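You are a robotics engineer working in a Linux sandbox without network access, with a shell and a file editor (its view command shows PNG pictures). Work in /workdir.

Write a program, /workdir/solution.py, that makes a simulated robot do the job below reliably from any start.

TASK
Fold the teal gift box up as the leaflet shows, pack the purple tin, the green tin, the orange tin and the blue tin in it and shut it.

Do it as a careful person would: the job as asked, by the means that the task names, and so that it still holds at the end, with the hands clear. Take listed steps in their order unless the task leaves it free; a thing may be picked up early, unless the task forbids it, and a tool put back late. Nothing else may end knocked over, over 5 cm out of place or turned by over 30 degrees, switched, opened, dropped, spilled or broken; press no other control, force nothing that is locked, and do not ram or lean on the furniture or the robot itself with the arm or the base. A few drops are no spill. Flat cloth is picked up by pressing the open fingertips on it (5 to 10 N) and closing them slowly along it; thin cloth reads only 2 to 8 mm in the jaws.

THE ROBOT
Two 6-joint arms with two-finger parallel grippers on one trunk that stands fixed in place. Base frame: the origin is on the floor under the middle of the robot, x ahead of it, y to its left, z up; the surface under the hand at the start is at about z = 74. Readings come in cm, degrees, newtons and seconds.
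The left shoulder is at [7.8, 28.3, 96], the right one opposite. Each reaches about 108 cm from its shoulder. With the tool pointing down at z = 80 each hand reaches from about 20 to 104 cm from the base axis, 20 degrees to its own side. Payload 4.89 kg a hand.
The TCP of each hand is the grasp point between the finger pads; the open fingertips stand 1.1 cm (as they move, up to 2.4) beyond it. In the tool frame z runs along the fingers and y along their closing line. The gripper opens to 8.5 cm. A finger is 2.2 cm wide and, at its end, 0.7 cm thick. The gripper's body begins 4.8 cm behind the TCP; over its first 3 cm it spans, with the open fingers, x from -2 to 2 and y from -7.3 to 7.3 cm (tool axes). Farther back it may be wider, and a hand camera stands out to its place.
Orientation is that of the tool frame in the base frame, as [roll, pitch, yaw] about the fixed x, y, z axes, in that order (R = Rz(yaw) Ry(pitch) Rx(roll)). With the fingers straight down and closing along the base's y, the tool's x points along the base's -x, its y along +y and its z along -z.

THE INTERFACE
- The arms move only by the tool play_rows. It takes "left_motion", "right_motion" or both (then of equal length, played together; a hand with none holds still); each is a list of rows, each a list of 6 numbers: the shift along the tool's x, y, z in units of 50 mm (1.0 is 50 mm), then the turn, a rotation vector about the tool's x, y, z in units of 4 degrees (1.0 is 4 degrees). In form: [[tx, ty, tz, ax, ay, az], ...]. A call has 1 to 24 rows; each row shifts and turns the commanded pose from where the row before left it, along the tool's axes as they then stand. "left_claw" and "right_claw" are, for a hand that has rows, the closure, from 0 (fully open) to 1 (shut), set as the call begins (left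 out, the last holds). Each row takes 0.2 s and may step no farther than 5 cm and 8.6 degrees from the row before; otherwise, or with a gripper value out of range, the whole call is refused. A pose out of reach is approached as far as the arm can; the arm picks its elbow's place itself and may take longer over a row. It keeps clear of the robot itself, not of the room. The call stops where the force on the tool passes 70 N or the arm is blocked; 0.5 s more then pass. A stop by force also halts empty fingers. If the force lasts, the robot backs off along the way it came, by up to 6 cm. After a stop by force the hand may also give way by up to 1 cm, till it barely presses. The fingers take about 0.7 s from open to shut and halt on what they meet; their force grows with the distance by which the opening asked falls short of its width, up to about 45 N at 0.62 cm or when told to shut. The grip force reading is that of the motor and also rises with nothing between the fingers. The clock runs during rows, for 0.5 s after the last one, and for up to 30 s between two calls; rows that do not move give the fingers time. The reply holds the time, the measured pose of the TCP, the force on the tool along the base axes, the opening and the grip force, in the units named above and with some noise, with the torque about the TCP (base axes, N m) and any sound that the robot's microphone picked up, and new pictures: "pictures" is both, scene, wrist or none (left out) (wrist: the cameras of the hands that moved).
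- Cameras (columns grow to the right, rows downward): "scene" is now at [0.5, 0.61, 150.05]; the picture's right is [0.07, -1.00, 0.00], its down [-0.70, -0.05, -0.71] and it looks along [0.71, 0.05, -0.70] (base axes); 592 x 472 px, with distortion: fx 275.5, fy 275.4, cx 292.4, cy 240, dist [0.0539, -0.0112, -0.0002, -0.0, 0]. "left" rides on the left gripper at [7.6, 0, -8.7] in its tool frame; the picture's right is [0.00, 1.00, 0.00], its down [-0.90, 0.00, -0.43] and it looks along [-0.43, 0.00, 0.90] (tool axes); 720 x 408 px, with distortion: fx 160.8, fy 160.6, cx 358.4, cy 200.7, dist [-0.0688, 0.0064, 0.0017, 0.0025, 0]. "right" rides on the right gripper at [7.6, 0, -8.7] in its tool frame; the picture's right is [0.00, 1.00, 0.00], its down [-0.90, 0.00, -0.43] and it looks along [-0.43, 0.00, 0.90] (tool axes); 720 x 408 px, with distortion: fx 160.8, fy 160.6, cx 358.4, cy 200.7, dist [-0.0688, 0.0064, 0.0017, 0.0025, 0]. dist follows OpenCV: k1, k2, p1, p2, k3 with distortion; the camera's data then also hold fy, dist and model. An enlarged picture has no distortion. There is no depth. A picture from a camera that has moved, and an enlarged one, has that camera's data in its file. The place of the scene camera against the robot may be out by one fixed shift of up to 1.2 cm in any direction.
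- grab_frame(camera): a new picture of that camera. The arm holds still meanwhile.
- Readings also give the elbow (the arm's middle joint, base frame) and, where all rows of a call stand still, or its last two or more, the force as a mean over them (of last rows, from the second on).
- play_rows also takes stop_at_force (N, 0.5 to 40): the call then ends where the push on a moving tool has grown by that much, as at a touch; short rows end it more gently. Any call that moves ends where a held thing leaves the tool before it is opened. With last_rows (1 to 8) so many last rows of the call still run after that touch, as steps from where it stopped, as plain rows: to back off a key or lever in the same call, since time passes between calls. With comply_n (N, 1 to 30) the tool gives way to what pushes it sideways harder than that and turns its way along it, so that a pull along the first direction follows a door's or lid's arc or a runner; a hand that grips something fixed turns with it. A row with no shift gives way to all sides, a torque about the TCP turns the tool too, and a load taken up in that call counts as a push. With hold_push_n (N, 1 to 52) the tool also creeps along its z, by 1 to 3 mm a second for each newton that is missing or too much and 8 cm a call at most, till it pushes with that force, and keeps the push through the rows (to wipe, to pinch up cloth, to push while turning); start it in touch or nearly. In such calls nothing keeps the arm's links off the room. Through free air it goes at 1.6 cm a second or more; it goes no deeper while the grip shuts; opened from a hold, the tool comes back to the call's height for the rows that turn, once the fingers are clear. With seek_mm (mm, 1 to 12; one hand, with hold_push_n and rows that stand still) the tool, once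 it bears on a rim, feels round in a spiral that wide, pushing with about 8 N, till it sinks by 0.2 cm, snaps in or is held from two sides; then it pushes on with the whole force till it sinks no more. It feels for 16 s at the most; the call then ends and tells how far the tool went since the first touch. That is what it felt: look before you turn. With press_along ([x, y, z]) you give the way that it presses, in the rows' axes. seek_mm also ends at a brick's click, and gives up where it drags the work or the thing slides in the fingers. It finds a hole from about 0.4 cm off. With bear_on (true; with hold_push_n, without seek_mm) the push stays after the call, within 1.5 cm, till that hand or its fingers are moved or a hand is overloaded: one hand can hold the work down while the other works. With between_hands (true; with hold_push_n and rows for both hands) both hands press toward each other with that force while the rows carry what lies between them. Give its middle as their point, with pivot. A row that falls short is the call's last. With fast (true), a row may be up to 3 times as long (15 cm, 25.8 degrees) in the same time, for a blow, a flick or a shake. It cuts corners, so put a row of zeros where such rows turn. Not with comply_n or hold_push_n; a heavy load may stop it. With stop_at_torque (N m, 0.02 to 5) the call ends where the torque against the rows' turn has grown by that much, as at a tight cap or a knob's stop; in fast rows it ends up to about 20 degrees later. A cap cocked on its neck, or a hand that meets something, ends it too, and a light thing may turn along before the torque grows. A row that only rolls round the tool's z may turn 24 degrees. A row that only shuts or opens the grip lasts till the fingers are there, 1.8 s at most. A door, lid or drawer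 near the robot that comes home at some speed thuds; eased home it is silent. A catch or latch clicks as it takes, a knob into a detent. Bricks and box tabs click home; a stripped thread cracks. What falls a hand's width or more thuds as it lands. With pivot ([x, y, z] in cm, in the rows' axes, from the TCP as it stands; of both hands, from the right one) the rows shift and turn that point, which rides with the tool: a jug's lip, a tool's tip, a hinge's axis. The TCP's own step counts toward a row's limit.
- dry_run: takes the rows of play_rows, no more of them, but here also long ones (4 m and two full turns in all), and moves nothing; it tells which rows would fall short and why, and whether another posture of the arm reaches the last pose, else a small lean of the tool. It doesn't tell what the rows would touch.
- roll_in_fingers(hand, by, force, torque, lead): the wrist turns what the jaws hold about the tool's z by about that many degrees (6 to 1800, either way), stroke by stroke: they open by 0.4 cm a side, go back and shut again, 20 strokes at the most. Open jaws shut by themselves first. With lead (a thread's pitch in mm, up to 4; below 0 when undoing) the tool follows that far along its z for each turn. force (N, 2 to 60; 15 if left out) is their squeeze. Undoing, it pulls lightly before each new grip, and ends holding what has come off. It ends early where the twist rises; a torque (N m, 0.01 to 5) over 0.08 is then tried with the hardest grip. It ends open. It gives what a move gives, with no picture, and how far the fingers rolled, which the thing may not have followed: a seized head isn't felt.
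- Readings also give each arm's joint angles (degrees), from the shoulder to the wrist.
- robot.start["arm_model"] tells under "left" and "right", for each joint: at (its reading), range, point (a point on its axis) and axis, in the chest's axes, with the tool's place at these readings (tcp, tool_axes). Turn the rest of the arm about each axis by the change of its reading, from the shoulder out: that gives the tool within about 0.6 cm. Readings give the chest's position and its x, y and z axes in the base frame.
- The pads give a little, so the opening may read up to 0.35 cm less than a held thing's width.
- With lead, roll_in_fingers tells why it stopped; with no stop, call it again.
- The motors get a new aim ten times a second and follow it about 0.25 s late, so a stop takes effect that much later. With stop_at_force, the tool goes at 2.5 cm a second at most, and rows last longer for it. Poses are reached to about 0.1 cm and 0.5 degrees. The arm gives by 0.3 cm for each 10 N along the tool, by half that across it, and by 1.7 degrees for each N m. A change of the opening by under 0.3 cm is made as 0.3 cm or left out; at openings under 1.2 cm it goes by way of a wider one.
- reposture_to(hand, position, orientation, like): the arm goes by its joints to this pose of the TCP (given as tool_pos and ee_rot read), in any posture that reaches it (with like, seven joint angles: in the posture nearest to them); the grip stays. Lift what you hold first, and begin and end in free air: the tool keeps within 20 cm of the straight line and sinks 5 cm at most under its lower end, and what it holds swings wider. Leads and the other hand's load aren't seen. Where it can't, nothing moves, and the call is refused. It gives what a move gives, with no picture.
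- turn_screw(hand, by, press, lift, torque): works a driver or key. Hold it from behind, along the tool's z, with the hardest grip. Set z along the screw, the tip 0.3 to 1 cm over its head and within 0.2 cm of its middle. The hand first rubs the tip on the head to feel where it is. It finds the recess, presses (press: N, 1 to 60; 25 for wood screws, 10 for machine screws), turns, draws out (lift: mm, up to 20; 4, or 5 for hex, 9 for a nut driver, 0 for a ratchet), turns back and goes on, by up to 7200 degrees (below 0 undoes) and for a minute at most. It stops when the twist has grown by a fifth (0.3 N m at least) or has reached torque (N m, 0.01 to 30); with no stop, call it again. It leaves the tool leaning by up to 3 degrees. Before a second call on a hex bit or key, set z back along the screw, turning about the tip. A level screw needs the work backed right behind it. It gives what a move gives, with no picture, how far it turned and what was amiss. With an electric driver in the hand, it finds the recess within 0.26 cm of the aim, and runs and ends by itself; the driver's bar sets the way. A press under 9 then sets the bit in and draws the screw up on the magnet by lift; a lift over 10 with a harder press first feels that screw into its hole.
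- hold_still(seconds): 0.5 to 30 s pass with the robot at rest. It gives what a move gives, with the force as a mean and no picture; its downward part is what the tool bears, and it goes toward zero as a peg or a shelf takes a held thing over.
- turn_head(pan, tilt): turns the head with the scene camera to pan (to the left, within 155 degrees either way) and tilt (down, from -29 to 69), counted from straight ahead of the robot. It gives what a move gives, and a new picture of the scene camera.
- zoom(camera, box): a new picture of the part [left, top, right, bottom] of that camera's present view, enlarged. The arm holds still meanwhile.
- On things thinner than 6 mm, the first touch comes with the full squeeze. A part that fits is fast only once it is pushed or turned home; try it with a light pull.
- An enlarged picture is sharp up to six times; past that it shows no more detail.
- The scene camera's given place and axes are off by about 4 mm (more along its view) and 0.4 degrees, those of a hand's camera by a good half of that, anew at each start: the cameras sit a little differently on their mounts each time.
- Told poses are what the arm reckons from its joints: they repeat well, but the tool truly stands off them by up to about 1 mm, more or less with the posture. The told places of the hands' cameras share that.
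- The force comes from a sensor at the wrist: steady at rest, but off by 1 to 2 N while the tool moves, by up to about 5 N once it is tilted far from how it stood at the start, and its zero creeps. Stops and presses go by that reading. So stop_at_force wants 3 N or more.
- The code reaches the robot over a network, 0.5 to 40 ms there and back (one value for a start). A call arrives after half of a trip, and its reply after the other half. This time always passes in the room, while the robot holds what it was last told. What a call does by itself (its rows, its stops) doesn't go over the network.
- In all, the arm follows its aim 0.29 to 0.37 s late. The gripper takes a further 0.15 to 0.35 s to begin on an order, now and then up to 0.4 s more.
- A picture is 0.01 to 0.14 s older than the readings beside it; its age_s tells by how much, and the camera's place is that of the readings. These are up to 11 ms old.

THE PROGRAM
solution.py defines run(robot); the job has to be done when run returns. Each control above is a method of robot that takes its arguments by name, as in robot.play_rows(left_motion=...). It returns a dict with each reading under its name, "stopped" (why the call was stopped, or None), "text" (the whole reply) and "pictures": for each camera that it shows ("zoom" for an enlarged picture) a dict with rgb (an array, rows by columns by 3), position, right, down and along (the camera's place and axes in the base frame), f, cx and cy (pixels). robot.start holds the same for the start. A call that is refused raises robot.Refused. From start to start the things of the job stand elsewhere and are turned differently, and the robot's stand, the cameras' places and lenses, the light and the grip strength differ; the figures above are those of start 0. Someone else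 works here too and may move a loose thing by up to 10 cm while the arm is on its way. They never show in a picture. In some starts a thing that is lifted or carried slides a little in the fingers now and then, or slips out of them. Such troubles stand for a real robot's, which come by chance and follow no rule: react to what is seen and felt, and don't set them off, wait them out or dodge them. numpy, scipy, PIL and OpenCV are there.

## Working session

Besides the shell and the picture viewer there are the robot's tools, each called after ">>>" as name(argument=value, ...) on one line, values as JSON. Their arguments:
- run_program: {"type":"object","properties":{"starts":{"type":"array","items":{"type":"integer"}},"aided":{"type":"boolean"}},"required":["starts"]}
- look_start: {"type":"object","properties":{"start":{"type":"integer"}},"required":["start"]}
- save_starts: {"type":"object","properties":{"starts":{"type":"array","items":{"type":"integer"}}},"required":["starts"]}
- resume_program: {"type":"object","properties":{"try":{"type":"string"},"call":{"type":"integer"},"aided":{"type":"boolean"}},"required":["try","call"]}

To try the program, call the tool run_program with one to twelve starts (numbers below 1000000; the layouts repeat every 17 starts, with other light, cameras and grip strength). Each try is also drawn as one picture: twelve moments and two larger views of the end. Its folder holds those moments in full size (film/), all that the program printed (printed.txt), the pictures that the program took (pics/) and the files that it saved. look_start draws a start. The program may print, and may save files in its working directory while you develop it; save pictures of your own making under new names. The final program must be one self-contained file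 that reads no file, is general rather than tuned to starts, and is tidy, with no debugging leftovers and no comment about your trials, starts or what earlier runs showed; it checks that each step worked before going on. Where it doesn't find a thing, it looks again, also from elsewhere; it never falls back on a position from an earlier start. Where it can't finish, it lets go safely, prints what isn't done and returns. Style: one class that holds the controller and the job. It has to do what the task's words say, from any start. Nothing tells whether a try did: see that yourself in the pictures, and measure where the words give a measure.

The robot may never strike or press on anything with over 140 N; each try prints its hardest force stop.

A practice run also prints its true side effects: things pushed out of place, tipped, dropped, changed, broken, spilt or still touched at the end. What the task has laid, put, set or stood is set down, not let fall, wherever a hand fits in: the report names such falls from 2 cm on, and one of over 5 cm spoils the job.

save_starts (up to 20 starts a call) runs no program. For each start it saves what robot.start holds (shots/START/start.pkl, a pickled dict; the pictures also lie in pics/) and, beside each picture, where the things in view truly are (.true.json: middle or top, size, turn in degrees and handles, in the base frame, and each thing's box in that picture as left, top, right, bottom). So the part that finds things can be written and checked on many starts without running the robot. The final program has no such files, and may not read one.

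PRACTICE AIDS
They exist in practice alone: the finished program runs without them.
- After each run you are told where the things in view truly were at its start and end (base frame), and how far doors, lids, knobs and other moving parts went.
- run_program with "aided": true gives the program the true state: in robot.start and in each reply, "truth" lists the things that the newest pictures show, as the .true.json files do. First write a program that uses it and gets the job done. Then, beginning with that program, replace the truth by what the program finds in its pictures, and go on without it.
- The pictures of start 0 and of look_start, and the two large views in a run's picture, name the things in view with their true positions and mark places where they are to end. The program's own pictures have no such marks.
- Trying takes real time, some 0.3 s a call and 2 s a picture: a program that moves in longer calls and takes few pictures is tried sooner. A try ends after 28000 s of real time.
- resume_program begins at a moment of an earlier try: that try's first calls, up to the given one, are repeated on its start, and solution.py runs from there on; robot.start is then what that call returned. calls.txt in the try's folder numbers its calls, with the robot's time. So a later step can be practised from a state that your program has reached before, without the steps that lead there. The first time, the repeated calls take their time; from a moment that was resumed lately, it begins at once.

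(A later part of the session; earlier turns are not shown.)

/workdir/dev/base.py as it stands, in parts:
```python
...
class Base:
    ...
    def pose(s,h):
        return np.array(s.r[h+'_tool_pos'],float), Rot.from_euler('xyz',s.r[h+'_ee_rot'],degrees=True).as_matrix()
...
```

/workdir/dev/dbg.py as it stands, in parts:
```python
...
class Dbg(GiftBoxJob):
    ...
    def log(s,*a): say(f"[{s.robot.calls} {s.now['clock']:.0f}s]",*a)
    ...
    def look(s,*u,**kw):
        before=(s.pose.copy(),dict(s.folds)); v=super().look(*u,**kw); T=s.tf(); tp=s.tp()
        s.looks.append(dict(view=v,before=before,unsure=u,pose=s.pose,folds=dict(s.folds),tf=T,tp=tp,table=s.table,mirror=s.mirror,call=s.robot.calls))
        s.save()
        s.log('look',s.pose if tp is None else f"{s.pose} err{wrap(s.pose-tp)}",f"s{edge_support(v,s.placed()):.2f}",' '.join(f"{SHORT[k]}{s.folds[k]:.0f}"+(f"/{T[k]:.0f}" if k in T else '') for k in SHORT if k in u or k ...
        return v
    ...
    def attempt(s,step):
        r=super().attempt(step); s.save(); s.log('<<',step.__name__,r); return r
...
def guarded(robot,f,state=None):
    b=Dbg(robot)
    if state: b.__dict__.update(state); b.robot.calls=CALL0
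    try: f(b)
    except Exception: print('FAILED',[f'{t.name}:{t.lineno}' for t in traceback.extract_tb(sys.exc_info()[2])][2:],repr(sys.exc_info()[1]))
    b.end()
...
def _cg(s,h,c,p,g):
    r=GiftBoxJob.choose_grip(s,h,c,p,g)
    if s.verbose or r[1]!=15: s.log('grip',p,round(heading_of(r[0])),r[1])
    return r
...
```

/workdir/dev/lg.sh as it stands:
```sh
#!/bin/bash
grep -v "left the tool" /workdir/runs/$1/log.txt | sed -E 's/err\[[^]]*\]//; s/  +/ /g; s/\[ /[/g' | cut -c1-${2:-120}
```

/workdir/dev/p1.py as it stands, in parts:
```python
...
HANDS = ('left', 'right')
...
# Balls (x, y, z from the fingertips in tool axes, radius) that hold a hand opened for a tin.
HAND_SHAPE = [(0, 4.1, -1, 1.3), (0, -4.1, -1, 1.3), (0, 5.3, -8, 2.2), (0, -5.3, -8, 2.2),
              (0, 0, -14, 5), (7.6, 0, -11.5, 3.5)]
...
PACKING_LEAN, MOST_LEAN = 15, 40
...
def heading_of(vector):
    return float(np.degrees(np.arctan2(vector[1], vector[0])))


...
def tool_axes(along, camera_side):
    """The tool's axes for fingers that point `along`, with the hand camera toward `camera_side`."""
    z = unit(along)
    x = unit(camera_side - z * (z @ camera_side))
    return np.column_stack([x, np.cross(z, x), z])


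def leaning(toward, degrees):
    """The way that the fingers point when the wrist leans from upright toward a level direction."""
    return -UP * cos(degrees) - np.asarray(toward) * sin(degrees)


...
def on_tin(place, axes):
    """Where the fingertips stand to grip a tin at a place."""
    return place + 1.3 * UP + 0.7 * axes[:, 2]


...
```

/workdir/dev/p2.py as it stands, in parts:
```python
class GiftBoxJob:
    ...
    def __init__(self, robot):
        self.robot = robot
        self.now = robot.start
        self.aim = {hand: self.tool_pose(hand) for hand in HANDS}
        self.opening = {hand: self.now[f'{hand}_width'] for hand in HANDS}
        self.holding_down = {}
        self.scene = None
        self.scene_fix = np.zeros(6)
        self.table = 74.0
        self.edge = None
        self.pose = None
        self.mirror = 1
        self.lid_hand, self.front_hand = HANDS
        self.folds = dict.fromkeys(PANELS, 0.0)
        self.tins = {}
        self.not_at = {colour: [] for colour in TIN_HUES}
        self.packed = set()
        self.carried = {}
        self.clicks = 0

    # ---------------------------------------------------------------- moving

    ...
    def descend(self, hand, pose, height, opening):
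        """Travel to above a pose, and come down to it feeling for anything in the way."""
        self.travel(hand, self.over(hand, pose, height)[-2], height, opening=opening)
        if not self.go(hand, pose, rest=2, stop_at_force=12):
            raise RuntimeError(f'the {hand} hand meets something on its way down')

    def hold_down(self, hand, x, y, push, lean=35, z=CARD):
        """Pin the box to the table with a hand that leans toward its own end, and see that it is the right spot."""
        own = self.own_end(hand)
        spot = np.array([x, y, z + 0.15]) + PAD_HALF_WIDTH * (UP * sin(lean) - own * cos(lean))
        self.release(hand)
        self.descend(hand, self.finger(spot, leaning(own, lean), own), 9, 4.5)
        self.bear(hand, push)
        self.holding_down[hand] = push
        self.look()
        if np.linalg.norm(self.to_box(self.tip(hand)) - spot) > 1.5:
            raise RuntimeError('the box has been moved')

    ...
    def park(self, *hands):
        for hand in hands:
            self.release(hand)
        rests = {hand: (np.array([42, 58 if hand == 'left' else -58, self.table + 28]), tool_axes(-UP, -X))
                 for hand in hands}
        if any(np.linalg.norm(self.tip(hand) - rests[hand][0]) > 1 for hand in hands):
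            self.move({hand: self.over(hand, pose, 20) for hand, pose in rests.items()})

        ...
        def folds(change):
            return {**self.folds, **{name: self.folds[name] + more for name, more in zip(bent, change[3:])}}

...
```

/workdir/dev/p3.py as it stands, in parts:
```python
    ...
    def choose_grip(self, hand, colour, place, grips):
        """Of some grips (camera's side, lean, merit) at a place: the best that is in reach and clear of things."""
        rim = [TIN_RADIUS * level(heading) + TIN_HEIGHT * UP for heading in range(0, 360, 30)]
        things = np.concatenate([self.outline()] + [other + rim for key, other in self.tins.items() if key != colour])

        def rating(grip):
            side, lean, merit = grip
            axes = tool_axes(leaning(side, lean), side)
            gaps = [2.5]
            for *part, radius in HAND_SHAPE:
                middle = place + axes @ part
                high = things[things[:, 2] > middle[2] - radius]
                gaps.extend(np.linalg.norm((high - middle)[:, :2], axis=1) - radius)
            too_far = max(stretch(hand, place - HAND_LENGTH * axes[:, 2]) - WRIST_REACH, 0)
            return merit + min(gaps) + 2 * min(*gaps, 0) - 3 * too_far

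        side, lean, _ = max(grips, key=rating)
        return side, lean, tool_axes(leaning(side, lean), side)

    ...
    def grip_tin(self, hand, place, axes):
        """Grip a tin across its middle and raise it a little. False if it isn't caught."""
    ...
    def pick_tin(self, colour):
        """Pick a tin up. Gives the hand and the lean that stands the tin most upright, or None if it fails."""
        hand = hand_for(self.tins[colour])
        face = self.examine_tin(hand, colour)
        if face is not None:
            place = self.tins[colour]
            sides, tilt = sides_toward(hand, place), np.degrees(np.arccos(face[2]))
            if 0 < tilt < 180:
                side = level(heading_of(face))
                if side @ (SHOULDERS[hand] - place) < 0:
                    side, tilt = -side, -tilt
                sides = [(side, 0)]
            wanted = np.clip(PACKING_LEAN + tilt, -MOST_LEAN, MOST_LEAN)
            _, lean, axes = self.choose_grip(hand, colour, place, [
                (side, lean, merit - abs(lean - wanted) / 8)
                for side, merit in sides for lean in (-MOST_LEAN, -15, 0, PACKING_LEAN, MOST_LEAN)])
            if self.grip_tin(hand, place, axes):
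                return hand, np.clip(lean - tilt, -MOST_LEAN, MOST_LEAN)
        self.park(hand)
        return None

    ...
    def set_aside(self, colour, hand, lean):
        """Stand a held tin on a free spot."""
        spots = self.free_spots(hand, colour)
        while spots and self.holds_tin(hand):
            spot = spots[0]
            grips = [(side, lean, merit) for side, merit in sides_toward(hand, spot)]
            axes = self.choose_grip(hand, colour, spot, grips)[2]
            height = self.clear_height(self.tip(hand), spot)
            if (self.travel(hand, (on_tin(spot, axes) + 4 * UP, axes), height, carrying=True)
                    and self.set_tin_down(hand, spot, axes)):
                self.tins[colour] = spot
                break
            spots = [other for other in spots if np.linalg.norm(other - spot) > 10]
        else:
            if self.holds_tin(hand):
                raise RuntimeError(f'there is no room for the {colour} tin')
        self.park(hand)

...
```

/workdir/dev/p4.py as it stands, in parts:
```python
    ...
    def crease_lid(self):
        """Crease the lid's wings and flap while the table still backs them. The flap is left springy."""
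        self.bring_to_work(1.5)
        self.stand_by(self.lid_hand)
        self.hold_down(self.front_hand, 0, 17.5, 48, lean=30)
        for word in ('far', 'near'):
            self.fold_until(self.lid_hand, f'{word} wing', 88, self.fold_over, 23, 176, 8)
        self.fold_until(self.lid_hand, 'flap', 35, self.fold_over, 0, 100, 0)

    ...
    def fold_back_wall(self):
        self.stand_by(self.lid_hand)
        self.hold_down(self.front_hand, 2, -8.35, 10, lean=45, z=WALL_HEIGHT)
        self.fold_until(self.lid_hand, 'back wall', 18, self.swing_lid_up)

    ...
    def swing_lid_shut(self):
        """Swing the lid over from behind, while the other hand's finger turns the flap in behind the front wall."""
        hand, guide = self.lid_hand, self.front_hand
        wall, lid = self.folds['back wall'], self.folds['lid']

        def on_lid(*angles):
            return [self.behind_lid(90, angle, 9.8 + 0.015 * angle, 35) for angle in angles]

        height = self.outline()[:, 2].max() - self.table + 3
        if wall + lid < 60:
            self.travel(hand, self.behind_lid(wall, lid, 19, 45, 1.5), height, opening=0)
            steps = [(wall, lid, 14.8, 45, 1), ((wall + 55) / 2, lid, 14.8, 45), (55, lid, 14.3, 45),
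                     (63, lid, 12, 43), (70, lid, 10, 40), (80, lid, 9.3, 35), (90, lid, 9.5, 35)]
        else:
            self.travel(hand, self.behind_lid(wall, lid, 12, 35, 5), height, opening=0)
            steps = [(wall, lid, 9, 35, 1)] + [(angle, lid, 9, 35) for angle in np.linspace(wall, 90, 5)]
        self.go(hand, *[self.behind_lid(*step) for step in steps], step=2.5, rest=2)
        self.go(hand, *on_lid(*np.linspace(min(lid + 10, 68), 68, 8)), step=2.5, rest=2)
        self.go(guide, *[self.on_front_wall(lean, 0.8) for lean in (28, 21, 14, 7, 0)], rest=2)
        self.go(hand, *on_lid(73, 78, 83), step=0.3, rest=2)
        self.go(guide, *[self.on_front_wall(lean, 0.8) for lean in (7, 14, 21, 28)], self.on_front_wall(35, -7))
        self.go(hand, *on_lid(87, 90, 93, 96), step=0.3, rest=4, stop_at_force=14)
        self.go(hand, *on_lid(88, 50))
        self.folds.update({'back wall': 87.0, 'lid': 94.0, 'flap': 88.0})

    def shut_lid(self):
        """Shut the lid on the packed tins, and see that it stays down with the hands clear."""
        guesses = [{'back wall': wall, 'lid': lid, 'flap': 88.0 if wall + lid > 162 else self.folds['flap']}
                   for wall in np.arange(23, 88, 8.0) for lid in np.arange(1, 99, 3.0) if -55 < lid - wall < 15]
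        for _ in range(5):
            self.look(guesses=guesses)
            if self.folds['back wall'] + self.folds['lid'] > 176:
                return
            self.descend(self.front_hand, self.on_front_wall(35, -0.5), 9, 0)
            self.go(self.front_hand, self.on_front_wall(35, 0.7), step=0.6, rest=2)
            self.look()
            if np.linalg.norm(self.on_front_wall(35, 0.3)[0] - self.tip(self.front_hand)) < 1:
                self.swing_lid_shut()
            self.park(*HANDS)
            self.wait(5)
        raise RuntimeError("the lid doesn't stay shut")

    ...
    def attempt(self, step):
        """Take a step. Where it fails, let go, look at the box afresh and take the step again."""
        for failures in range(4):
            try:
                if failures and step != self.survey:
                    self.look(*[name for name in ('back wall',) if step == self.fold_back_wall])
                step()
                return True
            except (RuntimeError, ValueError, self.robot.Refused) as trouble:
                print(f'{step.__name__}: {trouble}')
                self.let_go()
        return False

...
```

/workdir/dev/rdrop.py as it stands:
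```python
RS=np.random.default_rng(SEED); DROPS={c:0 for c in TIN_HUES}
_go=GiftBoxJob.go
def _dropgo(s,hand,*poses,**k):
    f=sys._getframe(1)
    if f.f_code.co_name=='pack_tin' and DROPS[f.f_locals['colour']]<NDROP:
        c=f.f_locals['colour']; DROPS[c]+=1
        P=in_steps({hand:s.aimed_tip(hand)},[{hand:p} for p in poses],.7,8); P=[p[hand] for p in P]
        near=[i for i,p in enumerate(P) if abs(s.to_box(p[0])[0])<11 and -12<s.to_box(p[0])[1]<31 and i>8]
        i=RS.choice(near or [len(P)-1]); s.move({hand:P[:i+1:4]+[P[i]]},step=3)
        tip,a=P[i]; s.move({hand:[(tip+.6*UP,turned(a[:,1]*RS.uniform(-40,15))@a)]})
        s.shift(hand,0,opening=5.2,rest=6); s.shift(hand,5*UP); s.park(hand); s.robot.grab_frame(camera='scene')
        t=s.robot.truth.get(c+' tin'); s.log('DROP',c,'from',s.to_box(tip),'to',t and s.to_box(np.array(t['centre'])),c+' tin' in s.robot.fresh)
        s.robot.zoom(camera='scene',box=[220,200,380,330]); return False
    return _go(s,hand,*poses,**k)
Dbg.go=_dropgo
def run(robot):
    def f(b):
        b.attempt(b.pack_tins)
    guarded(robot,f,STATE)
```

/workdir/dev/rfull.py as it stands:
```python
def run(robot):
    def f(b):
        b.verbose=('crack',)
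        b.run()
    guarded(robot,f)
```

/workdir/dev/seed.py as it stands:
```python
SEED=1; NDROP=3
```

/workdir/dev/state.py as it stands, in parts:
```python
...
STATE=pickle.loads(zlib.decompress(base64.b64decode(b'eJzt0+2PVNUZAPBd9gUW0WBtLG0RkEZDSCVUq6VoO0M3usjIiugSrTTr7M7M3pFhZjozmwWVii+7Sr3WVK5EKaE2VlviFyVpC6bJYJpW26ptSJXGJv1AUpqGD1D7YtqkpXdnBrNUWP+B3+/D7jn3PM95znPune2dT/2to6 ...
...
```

```bash
cd /workdir/dev; ./lg.sh 069_start4 150 | sed -E 's/array\(//g; s/np.float64//; s/\.([0-9])[0-9]/.\1/g' | grep -v " look .*s0.[89] $"
```

```text
[229 498s] examine purple ([6.4, -27.5, 0.0]), [0.0, 0.0, 1.0])) err [-0.1 -0.3 0.0]
[233 507s] pick purple [77.3 -34.6] ('right', (15.0)) 4.5
[239 519s] DROP purple from [3.8 -7.1 6.4] to [3.6 -6.3 2.5] True
[247 525s] examine purple ([3.8, -6.5, 1.1]), [-0.0, -1.0, -0.0])) err [0.2 -0.2 -0.2]
[247 525s] grip [75.1 -13.6 75.2] -91 40
[250 537s] pick purple [75.1 -13.6] None None
[257 544s] examine purple ([3.7, -6.7, 1.4]), [0.0, -1.0, -0.0])) err [0.1 -0.3 -0.0]
[257 544s] grip [75.0 -14.1 75.4] -87 40
[260 556s] pick purple [75.0 -14.1] None None
[267 562s] examine purple ([3.7, -6.7, 1.3]), [0.0, -1.0, -0.0])) err [0.1 -0.3 -0.0]
[267 562s] grip [75.0 -14.5 75.4] -89 40
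[270 575s] pick purple [75.0 -14.5] None None
[277 581s] examine purple ([3.7, -6.7, 1.3]), [0.0, -1.0, -0.0])) err [0.0 -0.3 -0.0]
[277 581s] grip [75.0 -14.8 75.4] -88 40
[280 594s] pick purple [75.0 -14.8] None None
[287 600s] examine purple ([3.7, -6.7, 1.3]), [0.0, -1.0, -0.0])) err [0.1 -0.4 -0.1]
[287 600s] grip [75.1 -15.8 75.3] -89 40
[290 612s] pick purple [75.1 -15.8] None None
[297 619s] examine purple ([3.6, -6.7, 1.4]), [0.0, -1.0, -0.0])) err [0.0 -0.3 -0.0]
[297 619s] grip [75.0 -16.1 75.4] -90 40
[301 629s] pick purple [75.0 -16.1] ('right', (-40.0)) 4.5
[301 629s] grip [74.7 -34.9 74.0] -174 -40.0
[309 647s] tin purple [73.4 -35.0] true [73.4, -35.1, 75.1]
[315 653s] examine purple ([1.7, -24.4, 0.0]), [0.0, 0.0, 1.0])) err [-0.1 -0.3 0.0]
[319 663s] pick purple [73.2 -35.4] ('right', (15.0)) 4.5
[325 675s] DROP purple from [3.1 -6.5 6.4] to [3.6 -1.4 1.3] True
[333 681s] examine purple ([3.6, -1.8, 0.2]), [0.0, 0.0, 1.0])) err [0.0 -0.3 0.0]
[337 691s] pick purple [75.1 -12.7] ('right', (15.0)) 4.5
[343 703s] DROP purple from [3.3 -3.1 6.4] to [3.8 -3.5 1.3] True
[351 709s] examine purple ([3.8, -3.7, 0.2]), [0.0, 0.0, 1.0])) err [-0.0 -0.2 0.0]
[355 719s] pick purple [75.2 -14.7] ('right', (15.0)) 4.5
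[369 742s] examine green ([-5.7, 45.8, 0.0]), [0.0, 0.0, 1.0])) err [-0.1 -0.0 0.0]
[373 752s] pick green [65.6 34.9] ('left', (15.0)) 4.5
[379 766s] DROP green from [3.3 4.8 6.6] to [2.9 4.7 1.3] True
[387 773s] examine green ([3.0, 4.4, 0.2]), [0.0, 0.0, 1.0])) err [0.1 -0.2 0.0]
[391 783s] pick green [74.5 -6.4] ('right', (15.0)) 4.5
[397 794s] DROP green from [0.4 1.3 6.4] to [0.6 1.6 1.3] True
[405 800s] examine green ([0.7, 1.2, 0.2]), [0.0, 0.0, 1.0])) err [0.1 -0.3 0.0]
[409 812s] pick green [72.2 -9.6] ('right', (15.0)) 4.5
[415 824s] DROP green from [-3.0 -2.8 6.4] to [-3.2 -3.2 1.3] True
[423 830s] examine green ([-3.3, -3.5, 0.2]), [0.0, 0.0, 1.0])) err [-0.0 -0.2 0.0]
[427 840s] pick green [68.1 -14.4] ('right', (15.0)) 4.5
[441 861s] examine orange ([20.1, -21.8, 0.0]), [0.0, 0.0, 1.0])) err [-0.1 -0.3 0.0]
[445 871s] pick orange [91.6 -32.7] ('right', (15.0)) 4.5
[451 882s] DROP orange from [9.5 -10.4 6.4] to [13.8 -15.8 1.0] True
[454 882s] tin orange [85.1 -26.6] true [85.3, -26.8, 75.1]
[460 888s] examine orange ([13.6, -16.2, 0.0]), [0.0, 0.0, 1.0])) err [-0.1 -0.3 0.0]
[464 898s] pick orange [85.1 -27.1] ('right', (15.0)) 4.5
[470 908s] DROP orange from [10.8 -10.6 6.4] to [12.6 -11.2 1.0] True
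[471 908s] TROUBLE ['pack_tins:1353'] RuntimeError("the tins can't all be packed")
[477 912s] tin orange [83.9 -22.1] true [84.1, -22.2, 75.1]
[483 919s] examine orange ([12.4, -11.6, 0.0]), [0.0, 0.0, 1.0])) err [-0.1 -0.3 0.0]
[487 928s] pick orange [83.9 -22.5] ('right', (15.0)) 4.5
[493 940s] DROP orange from [4.0 2.3 6.4] to [4.0 2.3 1.3] True
[501 946s] examine orange ([4.1, 2.0, 0.2]), [0.0, 0.0, 1.0])) err [0.1 -0.2 0.0]
[505 956s] pick orange [75.6 -8.8] ('right', (15.0)) 4.5
[519 977s] examine blue ([4.2, 53.8, 0.0]), [0.0, 0.0, 1.0])) err [-0.0 -0.0 0.0]
[523 986s] pick blue [75.6 42.8] ('left', (15.0)) 4.5
[529 999s] DROP blue from [-0.2 21.8 13.6] to [1.2 21.0 1.4] True
[535 999s] tin blue [73.0 10.1] true [72.7, 10.1, 75.5]
[541 1006s] examine blue ([1.3, 20.8, 0.0]), [0.0, 0.0, 1.0])) err [0.1 -0.1 -0.3]
[545 1016s] pick blue [72.8 9.9] ('left', (15.0)) 4.5
[551 1027s] DROP blue from [-0.0 20.8 7.4] to [0.2 20.8 1.3] True
[560 1034s] examine blue ([0.3, 20.7, 0.0]), [0.0, 0.0, 1.0])) err [0.0 -0.0 -0.2]
[564 1044s] pick blue [71.7 9.8] ('left', (15.0)) 4.5
[570 1055s] DROP blue from [-2.0 13.9 7.4] to [-2.1 13.8 1.3] True
[573 1055s] tin blue [69.6 2.8] true [69.3, 2.9, 75.4]
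[579 1062s] examine blue ([-1.9, 13.7, 0.0]), [0.0, 0.0, 1.0])) err [0.1 -0.0 -0.2]
[583 1072s] pick blue [69.4 2.8] ('left', (15.0)) 4.5
[590 1088s] << pack_tins True
[590 1088s] scores ps0.7 ps0.7 gs0.7 os0.7 os0.8 os0.7 bs0.6 bs0.7 bs0.7 bs0.7
[590 1088s] end nS89 fS89 nFe90 fFe90 FW89 WT90 IW89 nBe85 fBe84 nW99 fW101 fl48 BW2
```

```bash
cd /workdir/dev; for k in nW fW " fl" nS fS nFe fFe nBe fBe BW; do echo -n "$k: "; grep -h " look " ../runs/066_start*/log.txt ../runs/062_start*/log.txt | grep -oE "s0\.[0-9]+.*" | grep -oE "$k[0-9]+/[0-9]+" | sed "s/$k//" | sort | uniq | tr '\n' ' ' | cut -c1-200; echo; done
```

```text
nW: 100/100 101/101 102/101 102/102 7/6 98/98 99/99 

fW: 0/0 100/100 101/100 102/101 102/102 103/103 97/97 

 fl: 0/0 3/0 45/47 45/48 46/49 47/47 48/48 48/49 88/83 88/84 

nS: 0/0 0/1 81/83 81/84 82/85 84/85 

fS: 84/83 85/84 85/85 86/83 86/84 86/85 87/86 

nFe: 95/92 95/93 96/92 96/93 96/94 

fFe: 90/91 93/91 93/92 93/93 96/93 

nBe: 84/86 84/87 87/85 

fBe: 87/84 87/85 90/85 90/86 90/87 90/88 

BW: 32/33 33/33 33/34 34/34 85/87 87/87 
```

```bash
cd /workdir/dev; cat > ed.py <<'E'
import re
def sub(f,a,b,n=1):
    s=open(f).read(); assert s.count(a)>=1,(f,a); open(f,'w').write(s.replace(a,b,n))
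def between(f,a,b,new):
    s=open(f).read(); i=s.index(a); j=s.index(b,i) if b else len(s); open(f,'w').write(s[:i]+new+s[j:])
E
python3 - <<'E'
from ed import *
between('p1.py','HAND_SHAPE =','\nCARD,','''HAND_SHAPE = [(0, side * y, z, radius) for side in (-1, 1)
              for y, z, radius in ((3.6, -0.5, 1.2), (3.8, -2.5, 1.2), (4.2, -4.5, 1.4), (5.3, -8, 2.2))]
HAND_SHAPE += [(0, 0, -14, 5), (7.6, 0, -11.5, 3.5)]
''')
between('p3.py','            gaps = [2.5]','            too_far','''            gap = 2.5
            for *part, radius in HAND_SHAPE:
                offsets = things - on_tin(place, axes) - axes @ part
                offsets[:, 2] = np.minimum(offsets[:, 2], 0)
                gap = min(gap, np.linalg.norm(offsets, axis=1).min() - radius)
''')
sub('p3.py',"return merit + min(gaps) + 2 * min(*gaps, 0) - 3 * too_far","return merit + gap + 8 * min(gap - 0.2, 0) - 3 * too_far")
sub('p3.py','''            _, lean, axes = self.choose_grip(hand, colour, place, [
                (side, lean, merit - abs(lean - wanted) / 8)
                for side, merit in sides for lean in (-MOST_LEAN, -15, 0, PACKING_LEAN, MOST_LEAN)])
            if self.grip_tin(hand, place, axes):
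                return hand, np.clip(lean - tilt, -MOST_LEAN, MOST_LEAN)
''','''            grips = [(side, lean, merit - abs(lean - wanted) / 8 + self.random.normal(0, 2 * max(self.misses - 1, 0)))
                     for side, merit in sides for lean in (-MOST_LEAN, -15, 0, PACKING_LEAN, MOST_LEAN)]
            lean, axes = self.choose_grip(hand, colour, place, grips)
            self.misses += 1
            if self.grip_tin(hand, place, axes):
                self.misses = 0
                return hand, np.clip(lean - tilt, -MOST_LEAN, MOST_LEAN)
''')
sub('p3.py',"return side, lean, tool_axes(leaning(side, lean), side)","return lean, tool_axes(leaning(side, lean), side)")
sub('p3.py',"self.choose_grip(hand, colour, spot, grips)[2]","self.choose_grip(hand, colour, spot, grips)[1]")
sub('p3.py','''"""Of some grips (camera's side, lean, merit) at a place: the best that is in reach and clear of things."""''','''"""The lean and axes of the best of some grips (camera's side, lean, merit): in reach and clear of things."""''')
sub('p2.py',"        self.carried = {}\n","        self.carried = {}\n        self.misses = 0\n        self.random = np.random.default_rng(0)\n")
sub('p4.py',"self.fold_over, 23, 176, 8)","self.fold_over, 23, 167, 8)")
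sub('p4.py',"f'{word} wing', 88,","f'{word} wing', 87,")
sub('p4.py',"on_lid(87, 90, 93, 96)","on_lid(87, 90, 93, 95)")
sub('p4.py',"for wall in np.arange(23, 88, 8.0)","for wall in np.arange(7, 88, 8.0)")
sub('p4.py','''                return
            self.descend(self.front_hand, self.on''','''                return
            if self.folds['back wall'] < 18:
                self.fold_back_wall()
                self.park(*HANDS)
            self.descend(self.front_hand, self.on''')
sub('p4.py',"self.look(*[name for name in ('back wall',) if step == self.fold_back_wall])","self.look()")
sub('dbg.py',"if s.verbose or r[1]!=15: s.log('grip',p,round(heading_of(r[0])),r[1])","if r[0]!=15: s.log('grip',p,round(heading_of(r[1][:,0])),r[0])")
sub('rdrop.py',"b.attempt(b.pack_tins)\n    guarded(robot,f,STATE)","b.run()\n    guarded(robot,f)")
sub('rdrop.py',"if f.f_code.co_name=='pack_tin' and","global RS\n    if f.f_code.co_name=='pack_tin' and")
sub('rdrop.py',"DROPS[c]+=1\n","DROPS[c]+=1; RS=np.random.default_rng(int(abs(s.pose[2]*1e4))+SEED+s.robot.calls)\n")
sub('rdrop.py',"RS.uniform(-40,15)","RS.uniform(-55,15)")
E
echo "SEED=1; NDROP=1" > seed.py; ./mk.sh p1.py p2.py p3.py p4.py dbg.py seed.py rdrop.py
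```

```text
(no output)
```

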